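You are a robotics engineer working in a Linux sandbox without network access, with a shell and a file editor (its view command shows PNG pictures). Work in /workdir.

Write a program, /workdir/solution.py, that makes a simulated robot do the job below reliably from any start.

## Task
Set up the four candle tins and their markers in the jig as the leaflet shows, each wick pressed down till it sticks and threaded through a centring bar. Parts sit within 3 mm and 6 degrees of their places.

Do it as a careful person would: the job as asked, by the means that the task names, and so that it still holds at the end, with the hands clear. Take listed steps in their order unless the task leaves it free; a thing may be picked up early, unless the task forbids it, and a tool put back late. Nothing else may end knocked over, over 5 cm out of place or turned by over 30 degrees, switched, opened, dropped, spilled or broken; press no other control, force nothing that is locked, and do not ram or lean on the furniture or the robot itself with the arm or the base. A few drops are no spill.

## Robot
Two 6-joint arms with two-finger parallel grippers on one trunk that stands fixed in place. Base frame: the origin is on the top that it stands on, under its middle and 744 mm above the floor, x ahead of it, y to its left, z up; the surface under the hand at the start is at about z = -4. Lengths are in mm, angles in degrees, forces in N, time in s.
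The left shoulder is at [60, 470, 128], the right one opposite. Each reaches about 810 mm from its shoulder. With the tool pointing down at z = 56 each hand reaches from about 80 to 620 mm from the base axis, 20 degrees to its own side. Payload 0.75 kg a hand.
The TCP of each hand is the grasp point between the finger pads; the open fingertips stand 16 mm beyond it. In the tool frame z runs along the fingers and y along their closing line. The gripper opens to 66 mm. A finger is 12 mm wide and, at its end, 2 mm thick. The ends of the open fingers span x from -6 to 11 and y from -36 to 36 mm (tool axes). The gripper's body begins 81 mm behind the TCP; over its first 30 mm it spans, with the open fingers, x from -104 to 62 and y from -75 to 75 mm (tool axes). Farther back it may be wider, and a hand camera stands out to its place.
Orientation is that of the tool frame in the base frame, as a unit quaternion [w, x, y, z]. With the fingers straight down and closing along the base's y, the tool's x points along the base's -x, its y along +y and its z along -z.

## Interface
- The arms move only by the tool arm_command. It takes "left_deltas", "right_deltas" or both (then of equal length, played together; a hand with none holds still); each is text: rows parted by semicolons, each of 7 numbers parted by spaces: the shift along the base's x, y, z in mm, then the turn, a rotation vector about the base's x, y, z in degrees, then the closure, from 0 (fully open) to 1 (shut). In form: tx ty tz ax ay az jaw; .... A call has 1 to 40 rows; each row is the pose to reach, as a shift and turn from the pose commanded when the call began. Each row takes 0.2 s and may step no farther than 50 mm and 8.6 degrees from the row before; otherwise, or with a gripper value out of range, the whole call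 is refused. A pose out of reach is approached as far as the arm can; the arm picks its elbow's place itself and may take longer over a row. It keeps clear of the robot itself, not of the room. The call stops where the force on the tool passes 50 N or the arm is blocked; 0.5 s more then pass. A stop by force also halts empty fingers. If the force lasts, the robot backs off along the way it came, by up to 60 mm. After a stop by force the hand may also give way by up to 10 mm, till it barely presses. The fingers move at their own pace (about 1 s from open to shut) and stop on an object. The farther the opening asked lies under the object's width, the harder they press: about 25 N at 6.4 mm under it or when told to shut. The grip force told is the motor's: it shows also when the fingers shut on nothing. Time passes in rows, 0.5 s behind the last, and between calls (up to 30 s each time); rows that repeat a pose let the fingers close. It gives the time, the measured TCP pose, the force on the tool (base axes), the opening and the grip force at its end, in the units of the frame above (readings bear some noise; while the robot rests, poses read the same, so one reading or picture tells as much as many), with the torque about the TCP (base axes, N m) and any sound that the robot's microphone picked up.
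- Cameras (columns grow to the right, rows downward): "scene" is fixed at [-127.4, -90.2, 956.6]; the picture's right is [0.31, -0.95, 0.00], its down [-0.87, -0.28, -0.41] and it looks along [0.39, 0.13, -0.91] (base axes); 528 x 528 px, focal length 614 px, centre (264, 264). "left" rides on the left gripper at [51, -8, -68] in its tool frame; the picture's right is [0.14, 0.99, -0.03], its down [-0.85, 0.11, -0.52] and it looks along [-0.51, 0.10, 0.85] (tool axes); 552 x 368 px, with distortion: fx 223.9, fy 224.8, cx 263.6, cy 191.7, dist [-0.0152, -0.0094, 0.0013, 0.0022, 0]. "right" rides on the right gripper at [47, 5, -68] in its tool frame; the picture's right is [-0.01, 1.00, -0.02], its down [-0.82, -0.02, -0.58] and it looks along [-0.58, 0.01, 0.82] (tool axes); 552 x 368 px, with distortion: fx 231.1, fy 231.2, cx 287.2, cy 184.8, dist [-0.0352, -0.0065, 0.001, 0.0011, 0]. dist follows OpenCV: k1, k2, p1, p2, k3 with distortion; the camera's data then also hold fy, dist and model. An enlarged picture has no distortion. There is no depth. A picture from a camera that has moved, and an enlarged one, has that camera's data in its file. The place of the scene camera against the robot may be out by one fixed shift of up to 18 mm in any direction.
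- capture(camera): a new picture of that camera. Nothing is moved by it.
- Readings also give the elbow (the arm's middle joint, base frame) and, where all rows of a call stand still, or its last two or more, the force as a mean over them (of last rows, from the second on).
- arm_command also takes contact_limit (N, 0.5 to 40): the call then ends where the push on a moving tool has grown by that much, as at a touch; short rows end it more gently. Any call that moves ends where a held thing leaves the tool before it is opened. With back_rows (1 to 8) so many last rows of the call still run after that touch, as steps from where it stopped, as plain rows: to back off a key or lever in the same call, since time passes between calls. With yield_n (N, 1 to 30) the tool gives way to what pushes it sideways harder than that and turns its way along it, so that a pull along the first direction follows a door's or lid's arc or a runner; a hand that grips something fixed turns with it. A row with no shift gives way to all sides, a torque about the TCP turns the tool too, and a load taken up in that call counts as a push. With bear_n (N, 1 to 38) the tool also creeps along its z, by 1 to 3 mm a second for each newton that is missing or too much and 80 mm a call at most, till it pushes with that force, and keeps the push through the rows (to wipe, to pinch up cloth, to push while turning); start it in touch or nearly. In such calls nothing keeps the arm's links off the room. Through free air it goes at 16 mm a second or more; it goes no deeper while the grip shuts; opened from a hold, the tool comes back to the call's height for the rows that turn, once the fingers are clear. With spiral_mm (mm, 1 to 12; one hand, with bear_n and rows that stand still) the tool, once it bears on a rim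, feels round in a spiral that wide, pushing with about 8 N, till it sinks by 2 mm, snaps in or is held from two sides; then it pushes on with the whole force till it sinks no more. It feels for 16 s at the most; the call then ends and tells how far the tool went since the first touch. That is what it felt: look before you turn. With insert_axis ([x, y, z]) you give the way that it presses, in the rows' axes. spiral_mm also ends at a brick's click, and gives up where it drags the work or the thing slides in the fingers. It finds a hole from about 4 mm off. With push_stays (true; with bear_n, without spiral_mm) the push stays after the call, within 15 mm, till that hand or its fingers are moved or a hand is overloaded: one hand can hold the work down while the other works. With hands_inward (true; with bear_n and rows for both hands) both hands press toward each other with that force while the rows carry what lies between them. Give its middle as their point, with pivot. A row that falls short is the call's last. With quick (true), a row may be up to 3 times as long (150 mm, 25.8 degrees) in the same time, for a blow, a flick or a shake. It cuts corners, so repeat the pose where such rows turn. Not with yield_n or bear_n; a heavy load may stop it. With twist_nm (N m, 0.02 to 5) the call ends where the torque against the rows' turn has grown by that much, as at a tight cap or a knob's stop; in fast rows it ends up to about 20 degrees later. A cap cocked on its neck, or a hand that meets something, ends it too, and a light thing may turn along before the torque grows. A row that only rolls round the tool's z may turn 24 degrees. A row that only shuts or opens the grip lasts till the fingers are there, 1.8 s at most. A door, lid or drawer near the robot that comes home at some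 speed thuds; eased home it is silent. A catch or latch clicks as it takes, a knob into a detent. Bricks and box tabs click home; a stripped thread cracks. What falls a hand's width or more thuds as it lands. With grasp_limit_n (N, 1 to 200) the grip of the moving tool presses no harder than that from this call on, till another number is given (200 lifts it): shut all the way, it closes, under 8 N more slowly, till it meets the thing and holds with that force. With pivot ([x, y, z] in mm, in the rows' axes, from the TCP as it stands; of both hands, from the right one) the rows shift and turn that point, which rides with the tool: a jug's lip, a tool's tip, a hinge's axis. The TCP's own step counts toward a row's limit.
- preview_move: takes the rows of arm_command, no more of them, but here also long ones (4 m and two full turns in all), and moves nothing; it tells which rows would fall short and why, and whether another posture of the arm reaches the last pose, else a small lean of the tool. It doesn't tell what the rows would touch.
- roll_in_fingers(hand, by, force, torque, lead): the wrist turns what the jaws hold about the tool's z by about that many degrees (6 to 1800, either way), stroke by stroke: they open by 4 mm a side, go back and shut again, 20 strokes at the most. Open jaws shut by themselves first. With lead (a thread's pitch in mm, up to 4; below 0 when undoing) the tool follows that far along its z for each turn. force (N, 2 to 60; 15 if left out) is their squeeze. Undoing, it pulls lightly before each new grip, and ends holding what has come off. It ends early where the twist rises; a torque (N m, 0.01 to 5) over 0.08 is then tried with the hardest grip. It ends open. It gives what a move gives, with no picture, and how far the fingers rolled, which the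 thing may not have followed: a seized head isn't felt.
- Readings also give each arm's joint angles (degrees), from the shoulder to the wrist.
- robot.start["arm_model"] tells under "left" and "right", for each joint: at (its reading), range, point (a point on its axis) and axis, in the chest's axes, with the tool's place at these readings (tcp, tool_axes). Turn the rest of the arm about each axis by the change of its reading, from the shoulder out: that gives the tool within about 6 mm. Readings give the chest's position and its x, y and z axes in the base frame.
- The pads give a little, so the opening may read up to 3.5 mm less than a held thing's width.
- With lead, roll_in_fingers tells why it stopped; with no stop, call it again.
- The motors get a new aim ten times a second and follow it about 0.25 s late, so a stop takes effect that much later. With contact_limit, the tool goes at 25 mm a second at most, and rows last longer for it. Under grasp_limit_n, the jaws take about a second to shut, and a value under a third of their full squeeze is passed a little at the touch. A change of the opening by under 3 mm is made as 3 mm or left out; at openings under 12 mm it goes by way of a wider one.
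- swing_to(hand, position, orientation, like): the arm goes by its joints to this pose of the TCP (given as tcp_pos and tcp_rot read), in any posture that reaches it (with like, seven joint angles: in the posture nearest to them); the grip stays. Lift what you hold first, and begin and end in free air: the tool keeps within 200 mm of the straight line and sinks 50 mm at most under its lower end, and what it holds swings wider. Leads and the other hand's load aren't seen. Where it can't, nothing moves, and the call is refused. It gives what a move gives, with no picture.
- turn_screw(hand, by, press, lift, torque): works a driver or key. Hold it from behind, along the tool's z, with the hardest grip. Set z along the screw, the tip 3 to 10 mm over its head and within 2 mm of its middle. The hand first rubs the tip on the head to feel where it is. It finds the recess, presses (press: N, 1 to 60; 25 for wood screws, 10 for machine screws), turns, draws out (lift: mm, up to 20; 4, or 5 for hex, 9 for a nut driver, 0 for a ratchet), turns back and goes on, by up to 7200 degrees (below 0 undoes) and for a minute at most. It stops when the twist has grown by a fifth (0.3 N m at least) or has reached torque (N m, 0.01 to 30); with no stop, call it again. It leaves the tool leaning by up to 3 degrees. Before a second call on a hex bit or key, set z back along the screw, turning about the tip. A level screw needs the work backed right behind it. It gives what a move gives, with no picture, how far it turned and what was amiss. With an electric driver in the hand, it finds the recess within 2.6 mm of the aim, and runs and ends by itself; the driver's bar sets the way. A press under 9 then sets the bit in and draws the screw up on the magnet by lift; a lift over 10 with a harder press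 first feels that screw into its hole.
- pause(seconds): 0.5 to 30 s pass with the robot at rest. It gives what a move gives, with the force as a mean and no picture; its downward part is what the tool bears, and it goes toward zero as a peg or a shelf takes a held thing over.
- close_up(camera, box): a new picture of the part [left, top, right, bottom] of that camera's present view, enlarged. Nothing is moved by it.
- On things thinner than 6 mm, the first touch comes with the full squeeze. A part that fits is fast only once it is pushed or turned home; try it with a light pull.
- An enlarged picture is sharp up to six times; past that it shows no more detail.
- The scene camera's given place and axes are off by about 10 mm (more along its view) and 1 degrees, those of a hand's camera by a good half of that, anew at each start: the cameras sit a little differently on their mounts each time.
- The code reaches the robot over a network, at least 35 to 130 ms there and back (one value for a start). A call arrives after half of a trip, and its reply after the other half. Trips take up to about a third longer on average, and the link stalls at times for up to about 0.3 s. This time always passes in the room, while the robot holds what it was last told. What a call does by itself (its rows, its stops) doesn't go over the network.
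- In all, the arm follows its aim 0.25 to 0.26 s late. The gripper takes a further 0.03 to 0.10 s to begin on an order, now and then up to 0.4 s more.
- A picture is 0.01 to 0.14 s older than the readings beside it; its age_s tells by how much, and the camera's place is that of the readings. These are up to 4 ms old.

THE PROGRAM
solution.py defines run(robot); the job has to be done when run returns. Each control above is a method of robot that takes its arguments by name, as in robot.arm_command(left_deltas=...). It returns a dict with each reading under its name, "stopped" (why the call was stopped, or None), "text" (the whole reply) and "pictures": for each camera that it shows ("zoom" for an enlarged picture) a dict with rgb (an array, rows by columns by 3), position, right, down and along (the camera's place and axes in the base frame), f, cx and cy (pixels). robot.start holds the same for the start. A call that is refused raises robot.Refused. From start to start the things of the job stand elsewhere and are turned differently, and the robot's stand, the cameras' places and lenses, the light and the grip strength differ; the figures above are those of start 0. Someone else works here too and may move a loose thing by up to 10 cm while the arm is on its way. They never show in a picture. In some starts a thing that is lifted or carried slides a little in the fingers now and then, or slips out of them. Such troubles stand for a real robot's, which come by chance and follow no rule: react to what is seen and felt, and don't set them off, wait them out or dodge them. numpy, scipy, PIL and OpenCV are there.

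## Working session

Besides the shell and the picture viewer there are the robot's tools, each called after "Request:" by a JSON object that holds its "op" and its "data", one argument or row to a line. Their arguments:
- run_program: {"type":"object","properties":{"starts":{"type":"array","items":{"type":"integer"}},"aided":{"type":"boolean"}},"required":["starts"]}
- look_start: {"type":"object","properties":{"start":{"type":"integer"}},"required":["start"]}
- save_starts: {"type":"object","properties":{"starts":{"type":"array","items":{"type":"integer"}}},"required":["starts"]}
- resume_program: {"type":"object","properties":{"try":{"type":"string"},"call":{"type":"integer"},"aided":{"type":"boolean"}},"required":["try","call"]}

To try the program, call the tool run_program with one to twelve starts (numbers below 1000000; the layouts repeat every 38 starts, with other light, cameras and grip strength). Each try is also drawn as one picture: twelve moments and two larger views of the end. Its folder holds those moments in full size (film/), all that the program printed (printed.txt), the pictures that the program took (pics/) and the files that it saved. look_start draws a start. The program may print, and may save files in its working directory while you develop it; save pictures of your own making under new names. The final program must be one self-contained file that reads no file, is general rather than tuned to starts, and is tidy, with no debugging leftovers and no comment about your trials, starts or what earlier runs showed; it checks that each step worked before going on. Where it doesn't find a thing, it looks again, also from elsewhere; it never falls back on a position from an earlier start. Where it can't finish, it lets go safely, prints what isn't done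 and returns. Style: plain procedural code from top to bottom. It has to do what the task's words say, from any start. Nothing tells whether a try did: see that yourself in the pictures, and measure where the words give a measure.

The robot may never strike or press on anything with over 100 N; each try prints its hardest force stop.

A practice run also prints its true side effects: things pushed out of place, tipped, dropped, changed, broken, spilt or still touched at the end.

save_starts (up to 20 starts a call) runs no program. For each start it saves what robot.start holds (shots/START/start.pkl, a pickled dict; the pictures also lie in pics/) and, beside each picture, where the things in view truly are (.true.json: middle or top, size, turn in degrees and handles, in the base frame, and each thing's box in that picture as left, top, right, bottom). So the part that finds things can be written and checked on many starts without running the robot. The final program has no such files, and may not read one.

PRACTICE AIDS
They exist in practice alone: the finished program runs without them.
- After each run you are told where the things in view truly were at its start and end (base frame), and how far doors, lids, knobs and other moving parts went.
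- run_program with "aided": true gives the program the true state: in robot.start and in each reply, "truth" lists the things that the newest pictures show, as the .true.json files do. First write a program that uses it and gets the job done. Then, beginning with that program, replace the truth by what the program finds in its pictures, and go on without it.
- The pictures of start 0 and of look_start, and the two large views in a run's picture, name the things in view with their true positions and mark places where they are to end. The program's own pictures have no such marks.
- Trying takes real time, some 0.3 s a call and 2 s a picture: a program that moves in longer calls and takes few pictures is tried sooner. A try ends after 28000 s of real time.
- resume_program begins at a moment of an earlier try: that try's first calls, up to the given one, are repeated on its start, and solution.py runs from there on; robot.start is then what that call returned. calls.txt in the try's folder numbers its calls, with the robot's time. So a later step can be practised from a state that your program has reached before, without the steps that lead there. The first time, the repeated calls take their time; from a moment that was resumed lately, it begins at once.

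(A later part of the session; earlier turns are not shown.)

```bash
cd /workdir && cat src/70_calib.py src/75_find.py
```

```text
# ---------------------------------------------------------------- finding the jig, and calibrating on it

def jig_corners():
    return carry(WORLD["jig"], np.c_[JIG_HALF * [[1, 1], [-1, 1], [-1, -1], [1, -1]], np.zeros(4)] * WORLD["scale"])


def from_above(view, image, frame, half, step):
    """The image as it would look from straight above the frame's x-y plane, and where it is known."""
    x, y = np.meshgrid(np.arange(-half, half + 1, step), np.arange(-half, half + 1, step))
    points = carry(frame, np.c_[x.ravel(), y.ravel(), 0 * x.ravel()])
    pixels = project(view, points)
    return sample(image, pixels).reshape(x.shape), (inside(view, pixels) & ~screened(view, points)).reshape(x.shape)


def best_rectangle(plan, frame, step, half_size, yaws):
    """The pose of the rectangle that is highest in the plan just inside its border and lowest just outside."""
    count = int(norm(half_size + 12) / step)
    grid = np.stack(np.meshgrid(*[np.arange(-count, count + 1) * step] * 2), -1)
    results = []
    for yaw in yaws:
        beyond = (abs(grid @ turn("z", yaw)[:2, :2]) - half_size).max(-1)
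        inner, outer = (beyond > -18) & (beyond <= 0), (beyond > 0) & (beyond < 12)
        scores = cv2.filter2D(np.float32(plan), -1, np.float32(inner / inner.sum() - outer / outer.sum()),
                              borderType=cv2.BORDER_CONSTANT)
        _, score, _, place = cv2.minMaxLoc(scores)
        results.append((score, frame @ shift(*(np.array(place) - len(plan) // 2) * step) @ turn("z", yaw)))
    return max(results, key=lambda result: result[0])


def spot_jig(view, guess, half, yaws):
    """The jig's pose in one view, sought round a guess, or None."""
    red, green, blue = np.moveaxis(cv2.GaussianBlur(view["rgb"], (0, 0), 1), -1, 0)
    plan, known = from_above(view, 2.5 * red - green - blue, guess, half, 3)
    if known.sum() < 2000:
        return None
    low, high = np.percentile(plan[known], (20, 96))
    plan = np.clip((plan - low) / (high - low + 1) * 4 - 2, -1, 1) * known
    _, pose = best_rectangle(plan, guess, 3, JIG_HALF * WORLD["scale"], yaws)
    fits = [fit("jig", pose @ turn("z", flip), [view], (14, 9, 6, 3, 2, 1, 1))
            for flip in ((0, 180) if np.ptp(yaws) > 90 else (0,))]
    pose, share = max(fits, key=lambda result: result[1])
    return pose if share > 0.66 else None


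def find_jig():
    for pitch, sweep in ((14, 0), (0, 0), (26, 0), (14, 25), (14, -25), (32, 15)):
        for hand in HANDS:
            yaw = (62 + sweep) * SIDE[hand]
            travel(hand, shift(*ARMS[hand]["shoulder"][:2], 280) @ turn("z", yaw) @ shift(x=440) @ pointing(0, pitch))
            middle = shift(300, 40, WORLD["table"] + JIG_HEIGHT)
            WORLD["jig"] = spot_jig(shoot(hand, middle[:3, 3], 300), middle, 330, np.arange(0, 180, 4))
            park(hand)
            if WORLD["jig"] is not None:
                return True
    return False


def calibration_poses(hand):
    """Tool poses that look at the jig, each as unlike the earlier ones as it can be."""
    low, high = [-130, -35, -20, -0.3, -0.3, 200], [130, 25, 20, 0.0, 0.3, 340]
    yaw, pitch, roll, up, side, distance = np.random.default_rng(0).uniform(low, high, (6000, 6)).T
    centre = WORLD["jig"][:3, 3]
    target = ARMS[hand]["mount"][:3, 3] + unit(np.c_[up, side, np.ones(len(up))]) * distance[:, None]
    tools = shift(*centre) @ pointing(heading(centre - ARMS[hand]["shoulder"]) + yaw, pitch, roll) @ shift(*-target.T)
    wrists = carry(tools, [0, 0, -150])
    tools = tools[(joint_margin(joints_for(hand, tools)) > 3) & (tools[:, 2, 3] > 125)
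                  & (abs(tools[:, 0, 3] - 275) < 145) & (abs(wrists[:, 0] - 285) < 135)]
    joints = joints_for(hand, tools)
    joints = (joints - joints.mean(0)) / joints.std(0)
    chosen = [norm(joints, axis=1).argmin()]
    while len(chosen) < 28:
        chosen.append(norm(joints[:, None] - joints[chosen], axis=2).min(1).argmax())
    first = sorted(chosen[1:CALIBRATION_VIEWS], key=lambda index: joints[index, 5])
    return tools[chosen[:1] + first + chosen[CALIBRATION_VIEWS:]]


CALIBRATION_VIEWS = 14
# How far the joints' zeros, the camera on its mount and the arm's foot may be off.
ARM_ERRORS = np.array([1.2, 0.7, 0.7, 3, 2, 3, 6, 6, 9, 0.5, 0.5, 0.5, 4, 4, 1.5, 0.6, 0.6])


def calibration_misses(values, sightings, jig):
    """Takes on the values for jig, scale and arms, and tells how well the sightings then agree."""
    WORLD.update(jig=jig @ shift(*values[:3]) @ turn("z", values[3]), scale=1 + values[4] / 100)
    misses = [values[5:]]
    for hand, errors in zip(HANDS, values[5:].reshape(2, -1) * ARM_ERRORS):
        arm = ARMS[hand]
        arm.update(offsets=errors[:6], lens_error=to_pose(errors[6:12]),
                   base=shift(*arm["shoulder"]) @ to_pose(np.r_[errors[12:], 0]))
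        joints, mounts, seen = map(np.array, zip(*sightings[hand]))
        seen[:, :3, 3] *= WORLD["scale"]
        miss = inv(WORLD["jig"]) @ tool_pose(hand, joints) @ mounts @ arm["lens_error"] @ seen
        miss = np.c_[miss[:, :3, 3], Rotation.from_matrix(miss[:, :3, :3]).as_rotvec(degrees=True)]
        misses.append((miss / [0.2, 0.2, 0.2, 0.07, 0.07, 0.03]).ravel())
    return np.concatenate(misses)


def calibrate():
    """Looks at the jig from many sides to learn the arms' true geometry and the kit's scale."""
    jig = shift(*WORLD["jig"][:2, 3], WORLD["table"] + JIG_HEIGHT) @ turn("z", heading(WORLD["jig"][:3, 0]))
    WORLD["jig"] = jig
    sightings = {hand: [] for hand in HANDS}
    for hand in HANDS:
        for tool in calibration_poses(hand):
            if len(sightings[hand]) < CALIBRATION_VIEWS and travel(hand, tool):
                view = shoot(hand, jig_corners(), 25)
                pose = spot_jig(view, WORLD["jig"], 210, np.arange(-9, 10, 3))
                if pose is not None:
                    WORLD["jig"] = pose
                    seen = inv(view["pose"]) @ pose
                    seen[:3, 3] /= WORLD["scale"]
                    sightings[hand].append((view["joints"], view["mount"], seen))
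        park(hand)
        WORLD["jig"] = jig
        if len(sightings[hand]) < 8:
            return False
    values = least_squares(calibration_misses, np.zeros(39), method="lm", args=(sightings, jig)).x
    values = least_squares(calibration_misses, values, loss="cauchy", f_scale=3, x_scale="jac", args=(sightings, jig)).x
    misses = calibration_misses(values, sightings, jig)
    WORLD["table"] = WORLD["jig"][2, 3] - JIG_HEIGHT * WORLD["scale"]
    return np.percentile(abs(misses), 80) < 3


# ---------------------------------------------------------------- finding the things on the table

# For each sort of part: how many there are, the weights of log red, green and blue in which it stands out
# from what lies round it, and its width and length. The last word of a sort is its kind.
SORTS = {
    "gold tin": (2, (0.7, 0, -0.7), 56, 56),
    "black tin": (2, (0.7, -1.8, 0.5), 56, 56),
    "purple marker": (1, (0.3, -1, 0.7), 22, 30),
    "yellow marker": (1, (0, 0.8, -0.8), 22, 30),
    "bar": (4, (1.4, -1.55, 0), 20, 72),
    "wick": (4, (0.8, 0.5, -0.4), 3, 76),
}
# How far a rough match may be off, along and about the thing's own axes.
LEEWAY = {"tin": (4, 4, 4, 10, 10, 0.1), "marker": (4, 4, 4, 12, 12, 0.1), "wick": (4, 4, 4, 6, 6, 0.1),
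          "bar": (4, 4, 4, 14, 7, 7), "board": (10, 10, 1, 0.3, 0.3, 4), "leaflet": (10, 10, 1, 0.3, 0.3, 3)}
GOOD_SHARE = 0.47


def things(*sorts):
    return [thing for thing in WORLD["things"] if thing["sort"] in sorts or thing["kind"] in sorts]


def loose(*sorts):
    return [thing for thing in things(*sorts) if "seat" not in thing]


def forget(thing):
    WORLD["things"] = [other for other in WORLD["things"] if other is not thing]


def sort_of(kind, pose, views):
    """Tells tins, and markers, apart by their colour."""
    if kind not in ("tin", "marker"):
        return kind
    points = carry(pose, lathe((20, 10), (12, 0), (20, -10)) if kind == "tin" else lathe((6, 12), (6, 0)))
    colours = np.concatenate([sample(view["rgb"], project(view, points))[
        inside(view, project(view, points)) & ~screened(view, points)] for view in views] + [[(1, 1, 1)]])
    red, green, blue = np.log(np.maximum(colours.mean(0) - 20, 1))
    if kind == "tin":
        return "gold tin" if red - blue > 0.62 else "black tin"
    return "purple marker" if blue > green else "yellow marker" if green - blue > 0.4 else None


def is_free(kind, pose):
    """Whether a thing could be there without being in another."""
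    solids = [(TABLE, shift(z=WORLD["table"]))] + standing_solids("board", "leaflet", kind)
    return gaps(thing_solids(kind, pose[None]), solids)[0] > -6 and all(
        norm((other["pose"] - pose)[:3, 3]) > 8 for other in things(kind))


def note(kind, pose, share, views):
    """Adds a thing that has been found to the world, if the find is sound."""
    sort = sort_of(kind, pose, views)
    if share < GOOD_SHARE or sort is None or not is_free(kind, pose):
        return None
    WORLD["things"].append(dict(kind=kind, sort=sort, pose=pose))
    return WORLD["things"][-1]


def sweep(kind, count, views, places, yaws, heights, cell, step):
    """Seeks upright things of a kind in square cells round the places, till there are so many."""
    if len(things(kind)) < count:
        steps = np.arange(-cell / 2, cell / 2, step)
        poses = (shift(*places.T, WORLD["table"])[:, None] @ turn("z", yaws)).reshape(-1, 4, 4)
        for pose in rough_matches(kind, views, poses, shift(*box(steps, steps, heights).T), step)[:40]:
            if len(things(kind)) < count and all(norm((other["pose"] - pose)[:3, 3]) > 4 * step for other in things(kind)):
                note(kind, *track(kind, pose, views, LEEWAY[kind], standing_solids("jig", "leaflet", "tin")), views)


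def attitudes(kind):
    """Orientations spread over all the ways in which a part may lie."""
    if kind == "bar":
        poses = [turn("z", yaw) @ turn("y", pitch) @ turn("x", roll) for yaw in range(0, 180, 12)
                 for pitch in (-26, -13, 0, 13, 26) for roll in (-90, -25, 0, 25, 90, 180)]
        return np.r_[poses, turn("z", np.arange(0, 360, 20)) @ turn("y", 90)]
    step = {"tin": 18, "marker": 22.5, "wick": 10}[kind]
    return np.concatenate([turn("z", np.linspace(0, 360, int(360 / step * np.sin(np.radians(tilt))) + 1, False)) @ turn("y", tilt)
                           for tilt in np.arange(0, 121 if kind == "wick" else 181, step)])


def identify(kind, place, views):
    """Seeks a part near a place, whichever way it lies, and notes it."""
    screens = standing_solids("jig", "leaflet", "board", "bar", "marker")
    views = [view for view in views if inside(view, project(view, place), 15) and not screened(view, place[None])[0]]
    views = sorted(views, key=lambda view: norm(view["pose"][:3, 3] - place) / view["f"])[:5]
    if len(views) < 2:
        return None
    moves = box(*[np.arange(-32, 33, 4)] * 3)
    spread = norm(moves / {"bar": (22, 15, 15), "wick": (11, 11, 34)}.get(kind, 17), axis=1)
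    rough = rough_matches(kind, views, shift(*place) @ attitudes(kind), shift(*moves[spread < 1].T), 4)[:12]
    for _ in range(2):
        finds = [track(kind, pose, views, LEEWAY[kind], screens) for pose in rough]
        # A tin's bottom looks much like its rim, so it has to match clearly better to count as upside down.
        pose, share = max(finds, key=lambda find: agreement(kind, find[0], shift([0]), views, 0.8, screens)[0]
                          - 14 * len(views) * (kind == "tin" and find[0][2, 2] < -0.5))
        twins = pose @ turn("x", np.array([90, 180, 270] if kind == "bar" else [180, 180]))
        rough = [pose, pose, *rough_matches(kind, views, twins, shift(*moves[spread < 1].T / 2), 3)]
    return note(kind, pose, share, views)


def contrast(view, sort):
    """How much each pixel stands out in the way that this sort of part does, from 0 to 1; nan where it can't tell."""
    _, weights, width, _ = SORTS[sort]
    image = cv2.GaussianBlur(np.log(view["rgb"] + 5) @ np.float32(weights), (0, 0), 1)
    size = int((1.5 * width + 5) * view["f"] / (1.2 * view["pose"][2, 3])) + 3
    image = cv2.morphologyEx(image, cv2.MORPH_TOPHAT, np.ones((size, size), np.uint8))
    image = np.clip(cv2.dilate(image - np.median(image), None) / 0.4, 0, 1)
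    image[covered(view, fixed_solids()[1:3] + standing_solids("leaflet"))] = np.nan
    return image


def hunt(sort, views, middle, radius):
    """Takes a close look wherever the views agree on the colour of a sort of part, till none is missing."""
    count, _, width, length = SORTS[sort]
    if len(things(sort)) >= count:
        return
    steps = np.array([3, 3, 4] if sort == "wick" else [5, 5, 5])
    low = np.r_[np.maximum(middle[:2] - radius, (-80, -540)), WORLD["table"] + 3]
    high = np.r_[np.minimum(middle[:2] + radius, (660, 560)), WORLD["table"] + 80]
    places = np.stack(np.meshgrid(*map(np.arange, low, high, steps), indexing="ij"), -1)
    total, seen = np.zeros((2,) + places.shape[:3], np.float32)
    for view in views:
        pixels = project(view, places)
        shown = inside(view, pixels)
        values = sample(np.log(contrast(view, sort) + 0.1), pixels[shown])
        total[shown] += np.nan_to_num(values)
        seen[shown] += np.isfinite(values)
    votes = np.maximum(np.exp((total - 1) / (seen + 0.5)) - 0.25, 0) * (seen > 1)
    votes = np.maximum(votes - 1.5 * gaussian_filter(votes, (0.9 * width + 6) / steps * [1, 1, 0]), 0)
    known, failed = standing_solids(*LEEWAY, "jig") + fixed_solids()[1:], 0
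    while len(things(sort)) < count and failed < 5:
        for body, pose in known:
            near = (votes > 0) & (norm(places - carry(pose, body["middle"]), axis=-1) < body["radius"] + 8)
            votes[near] *= beyond(body, carry(inv(pose), places[near])).max(1) > (1 if body["radius"] > 100 else 6)
        blurred = gaussian_filter(votes, np.array([length / 4, length / 4, width / 5 + 2]) / steps, mode="constant")
        if blurred.max() <= 0:
            break
        place = places[np.unravel_index(blurred.argmax(), votes.shape)]
        found = identify(sort.split()[-1], place, look_round(place, 65, 3))
        known = thing_solids(found["kind"], found["pose"]) if found else []
        if not found:
            votes[norm(places - place, axis=-1) < length / 2] = 0
            failed += 1


def examine(part):
    """Takes a close look at a part. Gives it as it lies now, or None if it isn't there."""
    views = look_round(part["pose"][:3, 3], 65, 3)
    forget(part)
    return identify(part["kind"], part["pose"][:3, 3], views)


def survey():
    """Looks over the whole table and finds anew what lies outside the jig. True if nothing is missing."""
    tiles = [(150, 130), (420, 130), (420, 390), (150, 390), (150, -110), (420, -110), (420, -350), (150, -350)]
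    views = [view for x, y in tiles for view in look_round(np.array([x, y, WORLD["table"] + 25]), 150, 3, 320)]
    for thing in loose("board", *SORTS):
        forget(thing)
    sweep("leaflet", 1, views, np.array([(500, 50)]), np.arange(-18, 19, 3), 0, 340, 10)
    sweep("board", 2, views, np.array([(320, 310), (320, -220)]), np.arange(0, 180, 5), BOARD_HEIGHT * WORLD["scale"], 340, 10)
    cells = box(np.arange(30, 600, 60), np.arange(-450, 520, 60), 0)[:, :2]
    sweep("tin", 4, views, cells, np.zeros(1), np.array([21, 39]) * WORLD["scale"], 60, 4)
    sweep("wick", 4, views, cells, np.zeros(1), np.array([38, 54]) * WORLD["scale"], 60, 3)
    for part in loose(*SORTS):
        examine(part)
    for sort in SORTS:
        hunt(sort, views, np.zeros(3), 700)
    return len(things("leaflet", "board")) == 3 and all(len(things(sort)) == count for sort, (count, *_) in SORTS.items())


def seek(sort, place):
    """Looks for a part that has gone from a place: first round there, then everywhere."""
    place = np.r_[place[:2], WORLD["table"] + 25]
    hunt(sort, look_round(place, 150, 4, 300), place, 180)
    if len(things(sort)) < SORTS[sort][0]:
        survey()
```

```bash
cd /workdir && cat src/80_plan.py src/85_handle.py src/90_job.py
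```

```text
# ---------------------------------------------------------------- planning grips

PAD_X, FINGERTIP = 3.7, 16.0     # the middle of the fingers' ends in the tool frame
HOVER = 58.0                     # how far over a grip or a release the straight way down begins
# Where a part may be gripped: x and z of the spot, the closing line's turn about x, how far the
# fingertips pass the spot, the part's width there, and how much worse that grip is than the best.
GRIP_SPOTS = {
    "tin": [(0, 10, 0, 5, 55, 0), (0, 0, 0, 5, 55, 1)],
    "marker": [(0, 9, 0, 5, 22, 0), (0, 6, 0, 2, 22, 1)],
    "wick": [(0, 27, 0, 6, 2.8, 0), (0, -8, 0, 0.5, 2.8, 3), (0, -20, 0, 1, 2.8, 3)],
    "bar": [(x, 0.5, 0, 1.5, 18, abs(x) / 16) for x in (0, -12, 12, -24, 24, -33, 33)]
           + [(x, 2.5, roll, 3, 11, 1) for x in (-32, 0, 32) for roll in (-90, 90)],
}
# How a part may be put down in between: tipped about an axis by an angle, and then turned within a span.
RESTS = {"tin": [("y", 0, 1), ("y", 90, 360)], "marker": [("y", 0, 1), ("y", 90, 360)], "wick": [("y", 0, 1), ("y", 94.6, 360)],
         "bar": [("y", 0, 180), ("y", 90, 360), ("x", 90, 360), ("x", 180, 180)]}
REGRIP_COST = 12.0


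def grips(kind):
    """The ways to hold a part: the tool's poses in the part's frame, the widths and the costs."""
    scale, found = WORLD["scale"], []
    for x, z, roll, depth, width, cost in GRIP_SPOTS[kind]:
        tools = (shift(x * scale, 0, z * scale) @ turn("x", roll) @ pointing(0, np.arange(-180, 180, 10))
                 @ shift(-PAD_X, 0, depth - FINGERTIP))
        fitting = gaps(finger_solids(tools, width * scale + 1), thing_solids(kind, shift())) > 0
        found += [(tool, width * scale, cost) for tool in tools[fitting]]
    return map(np.array, zip(*found))


def spins(kind):
    """The turns that leave a part looking the same."""
    return turn("z", np.arange(0, 360, 180 if kind == "bar" else 10))


def backed(tools, distance):
    """The tool drawn back: upward, as far as that is square to the closing line."""
    closing = tools[..., :3, 1]
    return shift(*(distance * unit(UP - closing * closing[..., 2:])).T) @ tools


def tool_costs(hand, tools, widths, without=None):
    """How awkward it is to grip or release a part with each of these tool poses. Infinite where it can't be done."""
    shape, tools = tools.shape[:-2], tools.reshape(-1, 4, 4)
    openings = np.broadcast_to(widths, shape).ravel() + 5
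    lean = angle_between(tools[:, :3, 2], -UP)
    costs = np.where(lean < 64, (lean / 30) ** 2 + 10 * tools[:, 2, 1] ** 2, np.inf)
    for distance, room in ((0, 8), (HOVER, 15), (20, 8)):
        left = np.flatnonzero(np.isfinite(costs))
        joints = joints_for(hand, backed(tools[left], distance))
        margin = joint_margin(joints)
        costs[left] += np.where(margin > 1, np.maximum(1 - margin / 12, 0) ** 2, np.inf)
        left, joints = left[margin > 1], joints[margin > 1]
        free = clearance(hand, joints, openings[left], without=without)
        costs[left] += np.where(free > 0, 6 * np.maximum(1 - free / room, 0) ** 2, np.inf)
    return costs.reshape(shape)


def opening_for(hand, tool, width, without=None):
    """The opening that shares the room fairly between the fingers' inner and outer sides."""
    openings = np.minimum(width + np.arange(5, 16, 2), 66)
    free = clearance(hand, np.tile(joints_for(hand, tool), (len(openings), 1)), openings, without=without)
    return openings[np.argmin(np.exp((width - openings) / 4) + np.exp(-free / 2))]


def grip_costs(kind, poses, tools, widths, without=None):
    """The costs for each pose of a part, each hand, each grip and each spin."""
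    tools = poses[:, None, None] @ spins(kind) @ tools[:, None]
    return np.stack([tool_costs(hand, tools, widths[:, None], without) for hand in HANDS], 1)


def rests(kind):
    """Poses in which a part may be put down for a new grip, at free spots of the table and the boards."""
    spots = box(np.arange(60, 520, 20), np.arange(-340, 341, 20), WORLD["table"])
    for board in things("board"):
        upon = (abs(carry(inv(board["pose"]), spots)[:, :2]) < BOARD_HALF * WORLD["scale"] - 45).all(1)
        spots[upon, 2] = board["pose"][2, 3]
    room = gaps([(solid(lathe((42, 8), (42, 80))), shift(*spots.T))], fixed_solids()[1:] + standing_solids(), 50.0)
    chosen = []
    for index in np.argsort(abs(spots[:, 1]) - 3 * room):
        if room[index] > 4 and len(chosen) < 6 and all(norm(spots[index] - spot) > 130 for spot in chosen):
            chosen.append(spots[index])
    poses = np.concatenate([turn("z", np.arange(0, span, 30)) @ turn(axis, angle) for axis, angle, span in RESTS[kind]])
    poses[:, 2, 3] = -carry(poses, np.concatenate(CORNERS[kind]))[..., 2].min(1) * WORLD["scale"]
    return (shift(*np.reshape(chosen, (-1, 3)).T)[:, None] @ poses).reshape(-1, 4, 4)


def plan(parts, seat):
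    """Chooses which of the parts to take toward a seat, and how, by way of new grips where that is needed.

    Gives the part, the hand, the tool's pose, the grip, its width and where to put the part; None if there's no way.
    """
    kind = parts[0]["kind"]
    tools, widths, extras = grips(kind)
    taking = np.concatenate([grip_costs(kind, part["pose"][None], tools, widths, part) for part in parts]) + extras[:, None]
    targets = seat[None]
    putting = onward = grip_costs(kind, targets, tools, widths)
    if (taking.min(3) + onward.min(3)).min() > 1.5 * REGRIP_COST:
        targets = np.r_[targets, rests(kind)]
        putting = np.r_[putting, grip_costs(kind, targets[1:], tools, widths)]
        remaining = np.r_[0, np.full(len(targets) - 1, np.inf)]
        for _ in range(4):
            onward = putting + remaining[:, None, None, None]
            remaining[1:] = REGRIP_COST + (putting[1:].min(3) + extras + onward.min((0, 3))).min((1, 2))
    total = taking + onward.min((0, 3))[..., None]
    if np.isinf(total.min()):
        return None
    part, hand, grip, spin = np.unravel_index(total.argmin(), total.shape)
    target, twist = np.unravel_index(onward[:, hand, grip].argmin(), onward[:, hand, grip].shape)
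    return dict(part=parts[part], kind=kind, hand=HANDS[hand], hold=inv(tools[grip]), width=widths[grip],
                start=parts[part]["pose"] @ spins(kind)[spin], goal=targets[target] @ spins(kind)[twist], final=target == 0,
                cost=total.min())


# ---------------------------------------------------------------- taking and putting

ENTRY = {"tin": 15, "marker": 14, "wick": 6, "bar": 41}   # over its seat, where a part is about to touch


def holding(hand):
    return ARMS[hand]["width"] > 0.4


def is_at(kind, pose, goal, distance, angle):
    """Whether a part is near a goal, both in place and in the turn that matters for its kind."""
    twist = 90 - abs(90 - angle_between(pose[:3, 0], goal[:3, 0])) if kind == "bar" else 0
    return norm((pose - goal)[:3, 3]) < distance and max(angle_between(pose[:3, 2], goal[:3, 2]), twist) < angle


def settle(hand, tool, tolerance):
    """Steers the tool to a pose, asking a little less at each try. False if something is in the way."""
    for count in range(14):
        miss = norm((tool_pose(hand) - tool) @ [PAD_X, 0, 30, 1] * [1, 1, 0.5, 0])
        if miss < tolerance * 1.12 ** count or miss > 8 or not follow(hand, [joints_for(hand, tool)]):
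            break
    return miss < 2.5


def take(move):
    """Picks a part up as planned. False, with the hand empty, if it isn't where it was or the grip is wrong."""
    hand, part, kind, width = (move[key] for key in ("hand", "part", "kind", "width"))
    tool = move["start"] @ inv(move["hold"])
    park(OTHER[hand])
    opening = opening_for(hand, tool, width, part)
    set_grip(hand, opening)
    if not travel(hand, backed(tool, HOVER)):
        return False
    view = shoot(hand, part["pose"][:3, 3], 50)
    pose, share = fit(kind, part["pose"], [view], (3, 2, 1, 0.8), (0.3, 0.3, 0.3, 0.1, 0.1, 0.1), surroundings(part))
    if share < 0.4 or not is_at(kind, pose, part["pose"], 3, 3):
        return False
    tool = shift(*(pose - part["pose"])[:2, 3]) @ tool
    gripped = glide(hand, tool, learn=False) and settle(hand, tool, 0.9) and set_grip(hand, 0)
    gripped = gripped and holding(hand) and -4 < ARMS[hand]["width"] - width < 1.5
    if gripped:
        ARMS[hand]["held"] = move
        forget(part)
    else:
        set_grip(hand, opening)
    glide(hand, backed(tool, HOVER), 16)
    return gripped


def jig_as_seen(hand):
    """The jig's pose as this hand's camera has it from where it is, or None if the jig isn't where it was."""
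    loads = [placed for other in HANDS if ARMS[other]["held"]
             for placed in thing_solids(ARMS[other]["held"]["kind"], tool_pose(other) @ ARMS[other]["held"]["hold"])]
    pose, share = fit("jig", WORLD["jig"], [shoot(hand, jig_corners(), 10)], (8, 5, 3, 2, 1, 1),
                      (2, 2, 1, 0.1, 0.1, 0.5), surroundings(things("jig")[0]) + loads)
    return pose if share > 0.5 else None


def screens_for(kind, part=None):
    """What may hide a part. A wick's tab is seen down in the pocket."""
    return surroundings(part, *things("jig") * (kind == "wick"))


def sight_held(hand, correction):
    """Sees with both cameras how the part sits in the fingers. False if it isn't seen there."""
    held, tool = ARMS[hand]["held"], tool_pose(hand)
    pose = tool @ held["hold"]
    views = [shoot(camera, pose[:3, 3], 32 if held["kind"] == "marker" else 48) for camera in (hand, OTHER[hand])]
    views[1]["pose"] = correction @ views[1]["pose"]
    pose, share = track(held["kind"], pose, views, LEEWAY[held["kind"]], screens_for(held["kind"]))
    if share > 0.4:
        held["hold"] = inv(tool) @ pose
    return share > 0.4


def press(hand):
    """Pushes a wick straight down, harder and harder, till its pad is heard to stick."""
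    joints = ARMS[hand]["joints"]
    torque = np.degrees(levers(joints, carry(links(joints)[-1], [PAD_X, 0, 10]))) @ UP / -1000
    for force in (4, 8, 13, 19, 26, 34):
        send(hand, [aim_for(hand, joints, np.clip(torque / 0.03, -1, 1)) + SAG * torque * force] * 6)
        if WORLD["stuck"]:
            break
    return WORLD["stuck"]


def ease_in(hand, tool, entry):
    """Lowers the part from where it's about to touch, stirring it a little if it catches. True if it went down."""
    for height in (entry - 9, -1.5) if entry > 9 else (-1.5,):
        aim = backed(tool, height)
        glide(hand, aim, 6, learn=False)
        for radius in (0.8, 1.6, None):
            if (tool_pose(hand) - aim)[2, 3] < (2 if height > 0 else 4.5):
                break
            if radius is None:
                return False
            ring = carry(turn("z", np.arange(0, 360, 40)), [radius, 0, 0])
            follow(hand, list(joints_for(hand, shift(*np.r_[ring, [[0, 0, 0]]].T) @ aim)), learn=False)
    return True


def lower(hand, goal, final, correction):
    """One try at bringing the held part down to its goal. True if it's there."""
    held = ARMS[hand]["held"]
    entry = ENTRY[held["kind"]] if final else 6
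    for height in (HOVER, entry):
        if not (holding(hand) and sight_held(hand, correction)):
            return False
        tool = goal @ inv(held["hold"])
        if np.isinf(tool_costs(hand, tool[None], held["width"] - 4)[0]):
            return False
        if height == HOVER:
            glide(hand, backed(tool, HOVER))
            glide(hand, backed(tool, entry), learn=False)
    WORLD["stuck"] = False
    if not (settle(hand, backed(tool, entry), 0.5) and ease_in(hand, tool, entry)):
        return WORLD["stuck"]
    if final and held["kind"] == "wick":
        return press(hand)
    sight_held(hand, correction)
    return is_at(held["kind"], tool_pose(hand) @ held["hold"], goal, 3.5, 5)


def let_go(hand):
    """Opens the fingers and draws them back. Gives the part, noted where it was left."""
    held, tool = ARMS[hand]["held"], tool_pose(hand)
    ARMS[hand]["held"] = None
    set_grip(hand, opening_for(hand, tool, held["width"]))
    glide(hand, backed(tool, HOVER), 16)
    WORLD["things"].append(dict(held["part"], pose=tool @ held["hold"]))
    return WORLD["things"][-1]


def put(hand, goal, final):
    """Carries the held part to a goal and lowers it there, with the other hand's camera watching."""
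    held, correction = ARMS[hand]["held"], np.eye(4)
    if not (holding(hand) and travel(hand, backed(goal @ inv(held["hold"]), HOVER))):
        return False
    own_view = dict(pose=camera_pose(hand, tool_pose(hand)))
    face(OTHER[hand], goal[:3, 3] + 30 * UP, [own_view], 300, 58)
    if final:
        seen = [jig_as_seen(camera) for camera in (hand, OTHER[hand])]
        if all(pose is None for pose in seen):
            return False
        own, other = (WORLD["jig"] if pose is None else pose for pose in seen)
        goal, correction = own @ inv(WORLD["jig"]) @ goal, own @ inv(other)
    for _ in range(5):
        start = tool_pose(hand)
        if lower(hand, goal, final, correction):
            return True
        glide(hand, shift(z=(start - tool_pose(hand))[2, 3]) @ tool_pose(hand))
    return False


# ---------------------------------------------------------------- the job

# The leaflet's steps: the sort of part for the jig's row at +y and for that at -y, the places, and the
# height of a part's middle over the jig's top.
STEPS = [("black tin", "gold tin", POCKETS, 8.7),
         ("wick", "wick", POCKETS, 28.7),
         ("bar", "bar", POCKETS, 33.0),
         ("purple marker", "yellow marker", HOLES, 7.5)]


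def seats():
    """The sorts of part and their poses in the jig's frame. Within a step, those far from the parts come first."""
    ordered = []
    for first, second, places, height in STEPS:
        step = [(first if y > 0 else second, shift(*np.array([x, y, height]) * WORLD["scale"])) for x, y in places]
        supply = np.mean([part["pose"][:3, 3] for part in things(first, second, "jig")], 0)
        shoulder = ARMS[nearer_hand(supply)]["shoulder"]
        ordered += sorted(step, key=lambda seat: -norm((WORLD["jig"] @ seat[1])[:3, 3] - shoulder))
    return ordered


def set_aside(hand):
    """Puts the held part down at a free spot, or else back where it came from."""
    held = ARMS[hand]["held"]
    park(OTHER[hand])
    goals = (rests(held["kind"])[:, None] @ spins(held["kind"])).reshape(-1, 4, 4)
    costs = tool_costs(hand, goals @ inv(held["hold"]), held["width"])
    for goal in [*goals[np.argsort(costs)[:min(3, np.isfinite(costs).sum())]], held["start"]]:
        if not holding(hand) or put(hand, goal, False):
            return


def check_seated(part, seat):
    """Looks whether a part sits in a seat, and if so marks it."""
    kind, goal = part["kind"], WORLD["jig"] @ seat
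    pose, share = track(kind, goal, look_round(goal[:3, 3], 55, 3), LEEWAY[kind], screens_for(kind, part))
    if share > GOOD_SHARE and is_at(kind, pose, goal, 3, 6):
        part.update(pose=pose, seat=seat)
    return "seat" in part


def carry_out(move):
    """Takes a part and puts it down again. Gives it as it is thought to lie, or None if it slipped out."""
    hand = move["hand"]
    if not take(move):
        return move["part"]
    if not put(hand, move["goal"], move["final"]) and holding(hand):
        set_aside(hand)
    if holding(hand):
        return let_go(hand)
    ARMS[hand]["held"] = None
    set_grip(hand, 66)
    seek(move["part"]["sort"], tool_pose(hand)[:3, 3])
    return None


def fill(sort, seat):
    """Brings a part of a sort into a seat, however many grips that takes."""
    for _ in range(10):
        if not loose(sort):
            survey()
        for hand in HANDS:
            park(hand)
        move = plan(loose(sort), WORLD["jig"] @ seat) if loose(sort) else None
        if move is None:
            return False
        part = carry_out(move)
        if part and is_at(part["kind"], part["pose"], WORLD["jig"] @ seat, 6, 10) and check_seated(part, seat):
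            return True
        if part and not examine(part):
            seek(sort, part["pose"][:3, 3])
    return False


def run(robot):
    wake(robot)
    for hand in HANDS:
        park(hand)
    if not any(find_jig() and calibrate() for _ in range(2)):
        print("Nothing is done: the jig was not found.")
        return
    WORLD["things"].append(dict(kind="jig", sort="jig", pose=WORLD["jig"]))
    for _ in range(3):
        if survey():
            break
    forget(things("unseen")[0])
    for sort, seat in seats():
        if not fill(sort, seat):
            print("Not done:", sort)
            break
    for hand in HANDS:
        park(hand)
```

```bash
cd /workdir && cat dev/hooks1.py dev/lib.py dev/summ.py dev/showfit.py dev/ed.py; ls runs
```

```text
import pickle, time, traceback, base64, zlib
np.set_printoptions(precision=1,suppress=True,linewidth=200)
_F=open('log.txt','w'); _T0=time.time(); CALLS=[0]; DEPTH=[0]; VIEWS=[]; TRUTH=[]; CHECK={}; FITS=[]; STACK=[]
def log(*a): print(f'[{time.time()-_T0:.0f} c{CALLS[0]} v{len(VIEWS)}]'+' '*len(STACK),*a,file=_F,flush=True)
def _state(): return pickle.dumps((ARMS,{k:v for k,v in WORLD.items() if k!='robot' and isinstance(k,str)}))
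def _b(x):
    if isinstance(x,dict):
        if 'hold' in x:
            L=lambda T:angle_between((T@inv(x['hold']))[:3,2],-UP)
            return f"<{x['hand']} {_b(x['part'])} cost {x.get('cost',0):.1f} lean {L(x['start']):.0f},{L(x['goal']):.0f} spot {carry(inv(x['hold']),[3.7,0,16])} -> {_b(x['goal'])} {x['final']}>"
        if 'sort' in x: return f"{x['sort']}{_b(x['pose'])}"
        return '{}'
    if isinstance(x,np.ndarray) and x.shape==(4,4): return f"{x[:3,3]}t{angle_between(x[:3,2],UP):.1f}"
    if isinstance(x,(list,tuple)): return '('+' '.join(map(_b,x))+')' if len(x)<3 else f'#{len(x)}'
    if isinstance(x,float): return f'{x:.2f}'
    return str(x)
def _trace(name,enter=False,only_bad=False):
    if name not in globals(): return
    f=globals()[name]
    def g(*a,**k):
        if enter: log(name,*map(_b,a),'...'); CHECK[CALLS[0],name]=_state()
        STACK.append(name)
        try: r=f(*a,**k)
        finally: STACK.pop()
        if not only_bad or not r: log(name,*(() if enter else map(_b,a)),'=',_b(r))
        return r
    globals()[name]=g
for _n in 'fill survey seek take put lower check_seated nudge refind_jig set_aside'.split(): _trace(_n,True)
for _n in 'find_jig calibrate plan press ease_in let_go identify'.split(): _trace(_n)
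for _n in 'travel glide face send park'.split(): _trace(_n,only_bad=True)
_shoot=shoot
def shoot(*a,**k):
    v=_shoot(*a,**k); v['n']=len(VIEWS); VIEWS.append(dict({k:x for k,x in v.items() if k!='rgb'},tag=tuple(STACK),hand=a[0],call=CALLS[0])); return v
_fit=fit
def fit(kind,pose,views,*a,**k):
    r=_fit(kind,pose,views,*a,**k)
    if STACK and STACK[-1] in('take','put','lower','check_seated','refind_jig'):
        p0=_P0[0] if _P0 else pose
        FITS.append(dict(kind=kind,start=p0,pose=r[0],share=r[1],views=[(v['n'],v['pose']) for v in views],where=STACK[-1],state=_state()))
        log('fit',len(FITS)-1,kind,f'{r[1]:.2f}','shift',(r[0]-p0)[:3,3],'turn',to_vector(r[0]@inv(p0))[3:],_true(kind,r[0]))
    return r
_track=track; _P0=[]
def track(kind,pose,*a,**k):
    _P0.append(pose)
    try: return _track(kind,pose,*a,**k)
    finally: _P0.clear()
def _true(kind,pose):
    J=[x for t in TRUTH[::-1] if t for x in t if x['name']=='wicking jig']
    X=[x for x in (TRUTH[-1] or []) if x['name'].split()[-1]==kind] if TRUTH else []
    if not(J and X) or kind=='jig': return ''
    off=WORLD['jig'][:3,3]-J[0]['centre']-[0,0,15*WORLD['scale']]
    x=min(X,key=lambda x:norm(x['centre']+off-pose[:3,3])); return f"| true-est {x['centre']+off-pose[:3,3]} tilt {x['tilt']}/{angle_between(pose[:3,2],UP):.1f}"
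_settle=settle
def settle(h,t,*a):
    c=CALLS[0]; r=_settle(h,t,*a); log('settle',r,CALLS[0]-c,(tool_pose(h)-t)[:3,3]); return r
_grip=set_grip
def set_grip(h,o,**k):
    r=_grip(h,o,**k); log('grip',h,f'{o:.0f}',ARMS[h]['width']); return r
_follow=follow
def follow(h,path,*a,**k):
    r=_follow(h,path,*a,**k)
    if 'ease_in' in STACK: log('follow',len(path),(tool_pose(h)-tool_pose(h,path[-1]))[:3,3])
    return r
class Spy:
    def __init__(s,r): s._r=r; s.start=r.start; s.Refused=r.Refused
    def __getattr__(s,n):
        def f(**k):
            CALLS[0]+=1; r=getattr(s._r,n)(**k)
            if n=='close_up': TRUTH.append(r.get('truth'))
            else:
                x=[l for l in r['text'].split('\n') if not l.startswith(('left_','right_','chest','clock','left joints','right joints'))]
                if x: log('REPLY',n,x)
            return r
        return f
_run=run; RESUME=None
def _main(robot): _run(robot)
def restore(robot,call,blob):
    A,W=pickle.loads(zlib.decompress(base64.b64decode(blob))); ARMS.update(A); WORLD.update(W,robot=robot); CALLS[0]=call; take_readings(robot.start)
def run(robot):
    try: _main(Spy(robot))
    except Exception: log(traceback.format_exc()); print(traceback.format_exc()[-600:])
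    finally:
        log('END'); pickle.dump((VIEWS,*pickle.loads(_state()),TRUTH,FITS,CHECK),open('log.pkl','wb'))
import sys,glob,pickle,time,json,os
sys.path.insert(0,'/workdir/dev')
from plot import *
for _f in sorted(glob.glob('/workdir/src/*.py')): exec(compile(open(_f).read(),_f,'exec'))
np.set_printoptions(precision=2,suppress=True,linewidth=200)
class LazyView(dict):
    def __missing__(self,k):
        if k=='rgb': self[k]=np.float32(cv2.imread(self['file'])[...,::-1]); return self[k]
        raise KeyError(k)
TRUTH=[]; FITS=[]; CHECK={}
def state(b):
    A,W=pickle.loads(b); ARMS.clear(); ARMS.update(A); WORLD.update(W)
def load(run):
    V,A,W,*R=pickle.load(open(f'/workdir/runs/{run}/log.pkl','rb'))
    ARMS.clear();ARMS.update(A);WORLD.clear();WORLD.update(W); TRUTH[:]=R[0] if R else []; FITS[:]=R[1] if len(R)>1 else []; CHECK.clear(); CHECK.update(R[2] if len(R)>2 else {})
    for v in V:
        if 'screens' not in v: v['screens']=finger_solids(v['tool'],v['width'])
    F=sorted(glob.glob(f'/workdir/runs/{run}/pics/*_zoom.png'),key=lambda f:int(f.split('/')[-1].split('_')[0]))
    assert len(F)==len(V),(len(F),len(V))
    return [LazyView({k:x for k,x in v.items() if k!='rgb'},file=f) for v,f in zip(V,F)]
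def bgr(v,g=1): return np.uint8(255*(v['rgb'][...,::-1]/255)**g).copy()
def dots(im,v,P,col=(0,255,255),z=1):
    for u in project(v,np.reshape(P,(-1,3))):
        if abs(u).max()<3000: cv2.circle(im,tuple(np.int32(((u+.5)*z-.5)*16)),10,col,-1,cv2.LINE_AA,4)
def rect(v,T,a,b,ra,rb,k,tick=10,g=.6,off=(0,0,0)):
    A,B=np.meshgrid(np.arange(ra[0],ra[1],1/k),np.arange(rb[1],rb[0],-1/k)); P=A[...,None]*np.array(a)+B[...,None]*np.array(b)+off
    im=sample(bgr(v,g),project(v,carry(T,P.reshape(-1,3)))).reshape(A.shape+(3,)).copy(); o=im.copy()
    for x in np.arange(np.ceil(ra[0]/tick)*tick,ra[1],tick):
        u=int(round((x-ra[0])*k)); cv2.line(o,(u,0),(u,9999),(0,255,255)); [cv2.putText(i,f'{x:g}',(u-8,10),0,.35,(255,0,0)) for i in(im,o)]
    for y in np.arange(np.ceil(rb[0]/tick)*tick,rb[1],tick):
        u=int(round((rb[1]-y)*k)); cv2.line(o,(0,u),(9999,u),(0,255,255)); [cv2.putText(i,f'{y:g}',(0,u+3),0,.35,(255,0,0)) for i in(im,o)]
    return cv2.addWeighted(im,.75,o,.25,0)
RUNS=['009_start17','009_start13']+[f'010_start{n}' for n in (1,2,4,5,7,10,11,20,23,25)]
def truths():
    T=list({(x['name'],tuple(x['centre'])):dict(x) for t in TRUTH if t for x in t}.values())
    j=[x for x in T if x['name']=='wicking jig'][0]; off=WORLD['jig'][:3,3]-j['centre']-[0,0,15*WORLD['scale']]
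    for x in T: x['p']=x['centre']+off; x['kind']=x['name'].split()[-1]
    return T
def poses():
    O={}
    for k in (0,1): O.update(pickle.load(open(f'/workdir/dev/poses{k}.pkl','rb')))
    return O
def overlay(v,kind,P,half=None,size=400,g=.7,screens=()):
    p,n,off,px=match_edges(kind,P,v,.8,screens); half=half or dict(tin=40,marker=22,wick=42,bar=42).get(kind,200)
    c=project(v,P[:3,3]); h=half*v['f']/carry(inv(v['pose']),P[:3,3])[2]; k=size/2/h
    im=cv2.warpAffine(bgr(v,g),np.array([[k,0,size/2-k*c[0]],[0,k,size/2-k*c[1]]]),(size,size),flags=cv2.INTER_CUBIC)
    for u,o in zip(project(v,carry(P,p)),off): cv2.circle(im,tuple(np.int32(((u-c)*k+size/2)*16)),20,(0,255,0) if abs(o)<.55 else (255,0,255),-1,cv2.LINE_AA,4)
    return im
def world(r):
    V=load(r); W={}
    for k in (0,1): W.update(pickle.load(open(f'/workdir/dev/worlds{k}.pkl','rb')))
    WORLD['things']=W[r]
    for h in HANDS: ARMS[h]['joints']=joints_for(h,shift(240, -370 * SIDE[h], 200) @ pointing(75 * SIDE[h], 12))
    return V
def lean(T): return angle_between(T[:3,2],-UP)
def brief(m):
    return f"{m['kind'][0]}{m['hand'][0].upper()}{m['cost']:.0f}({lean(m['start']@inv(m['hold'])):.0f},{lean(m['goal']@inv(m['hold'])):.0f})"+('' if m['final'] else '>%d,%d,%s'%(*m['goal'][:2,3],'xyz'[abs(m['goal'][2,:3]).argmax()]+'-+'[int(m['goal'][2,:3].sum()>0)]))
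import sys,re,glob
for d in sorted(sum((glob.glob(f'/workdir/runs/{a}*') for a in sys.argv[1:]),[])):
    print('==',d.split('/')[-1]); out=[]
    for l in open(d+'/log.txt'):
        m=re.match(r'\[(\d+) c(\d+) v(\d+)\] *(\w+) ?(.*)',l)
        if not m: out.append(l.strip()[:150]); continue
        t,c,v,n,r=m.groups(); res=r.split('= ')[-1]; start=r.endswith('...')
        if n=='fill' and start: print(*out); out=[f"c{c} {r.split('[')[0].strip()}:"]
        elif n=='take' and start: out.append(r[1].upper()+re.search(r'lean (\S+)',r)[1]+('' if 'True>' in r else '>rest'))
        elif n=='fit':
            x=r.split(); sh=[float(a) for a in re.search(r'shift \[(.*?)\]',r)[1].split()]; tu=[float(a) for a in re.search(r'turn \[(.*?)\]',r)[1].split()]; s=sum(a*a for a in sh)**.5; u=sum(a*a for a in tu)**.5
            out.append(('j' if x[1]=='jig' else '')+str(round(float(x[2])*100))+(f'(#{x[0]} {s:.1f}mm {u:.1f}d)' if s>1.9 or u>2 or float(x[2])<.48 else ''))
        elif n=='lower' and start: out.append('|')
        elif n=='check_seated' and start: out.append('chk')
        elif n=='follow' and r.startswith('10 '): out.append('stir')
        elif n=='identify' : out.append('id' if res!='None' else 'id:None/'+r.split()[0])
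        elif n=='REPLY': out.append('snap' if r.endswith("['heard: snap']") else f'REPLY@c{c} '+r[:140])
        elif start and n in('seek','survey','nudge','refind_jig','set_aside'): out.append(n.upper()+f'@c{c}')
        elif res in('False','None') or (n=='settle' and r.startswith('False')): out.append(f'{n}:FAIL@c{c}')
        elif n=='END': out.append(f'END {t}s c{c}')
        elif n in('Traceback','SAY'): out.append(n+' '+r[:150])
    print(*out)
exec(open('dev/lib.py').read())
V=load(sys.argv[1]); ims=[]; size=int(os.environ.get('S',300))
for i in map(int,sys.argv[2:]):
    F=FITS[i]; state(F['state'])
    for n,P in F['views']:
        v=LazyView(V[n],pose=P); same=[t for t in WORLD['things'] if t['kind']==F['kind'] and norm((t['pose']-F['pose'])[:3,3])<10]
        im=overlay(v,F['kind'],F['pose'],float(os.environ.get('H',0)) or (140 if F['kind']=='jig' else None),size,screens=surroundings(same[0] if same else None)); cv2.putText(im,f'{i}/{n}',(3,14),0,.5,(0,255,255)); ims.append(im)
grid(ims,int(os.environ.get('C',4)))
import glob
def sub(a,b,count=1):
    hits=[p for p in glob.glob('/workdir/src/*.py') if a in open(p).read()]
    assert len(hits)==1,(a,hits); s=open(hits[0]).read(); assert count==0 or s.count(a)==count,(a,s.count(a)); open(hits[0],'w').write(s.replace(a,b))
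def fn(name,text):
    import re
    for p in glob.glob('/workdir/src/*.py'):
        s=open(p).read(); m=re.search(r'^def %s\(.*?(?=^\S|\Z)'%name,s,re.S|re.M)
        if m: open(p,'w').write(s[:m.start()]+(text.strip('\n')+'\n\n\n' if text else '')+s[m.end():]); return
    raise KeyError(name)
003_start0
004_start1
005_start0
005_start10
005_start9
006_start0
006_start9
007_start0
007_start1
008_start9
009_start13
009_start17
010_start1
010_start10
010_start11
010_start2
010_start20
010_start23
010_start25
010_start4
010_start5
010_start7
011_start25
012_start10
012_start17
012_start20
```

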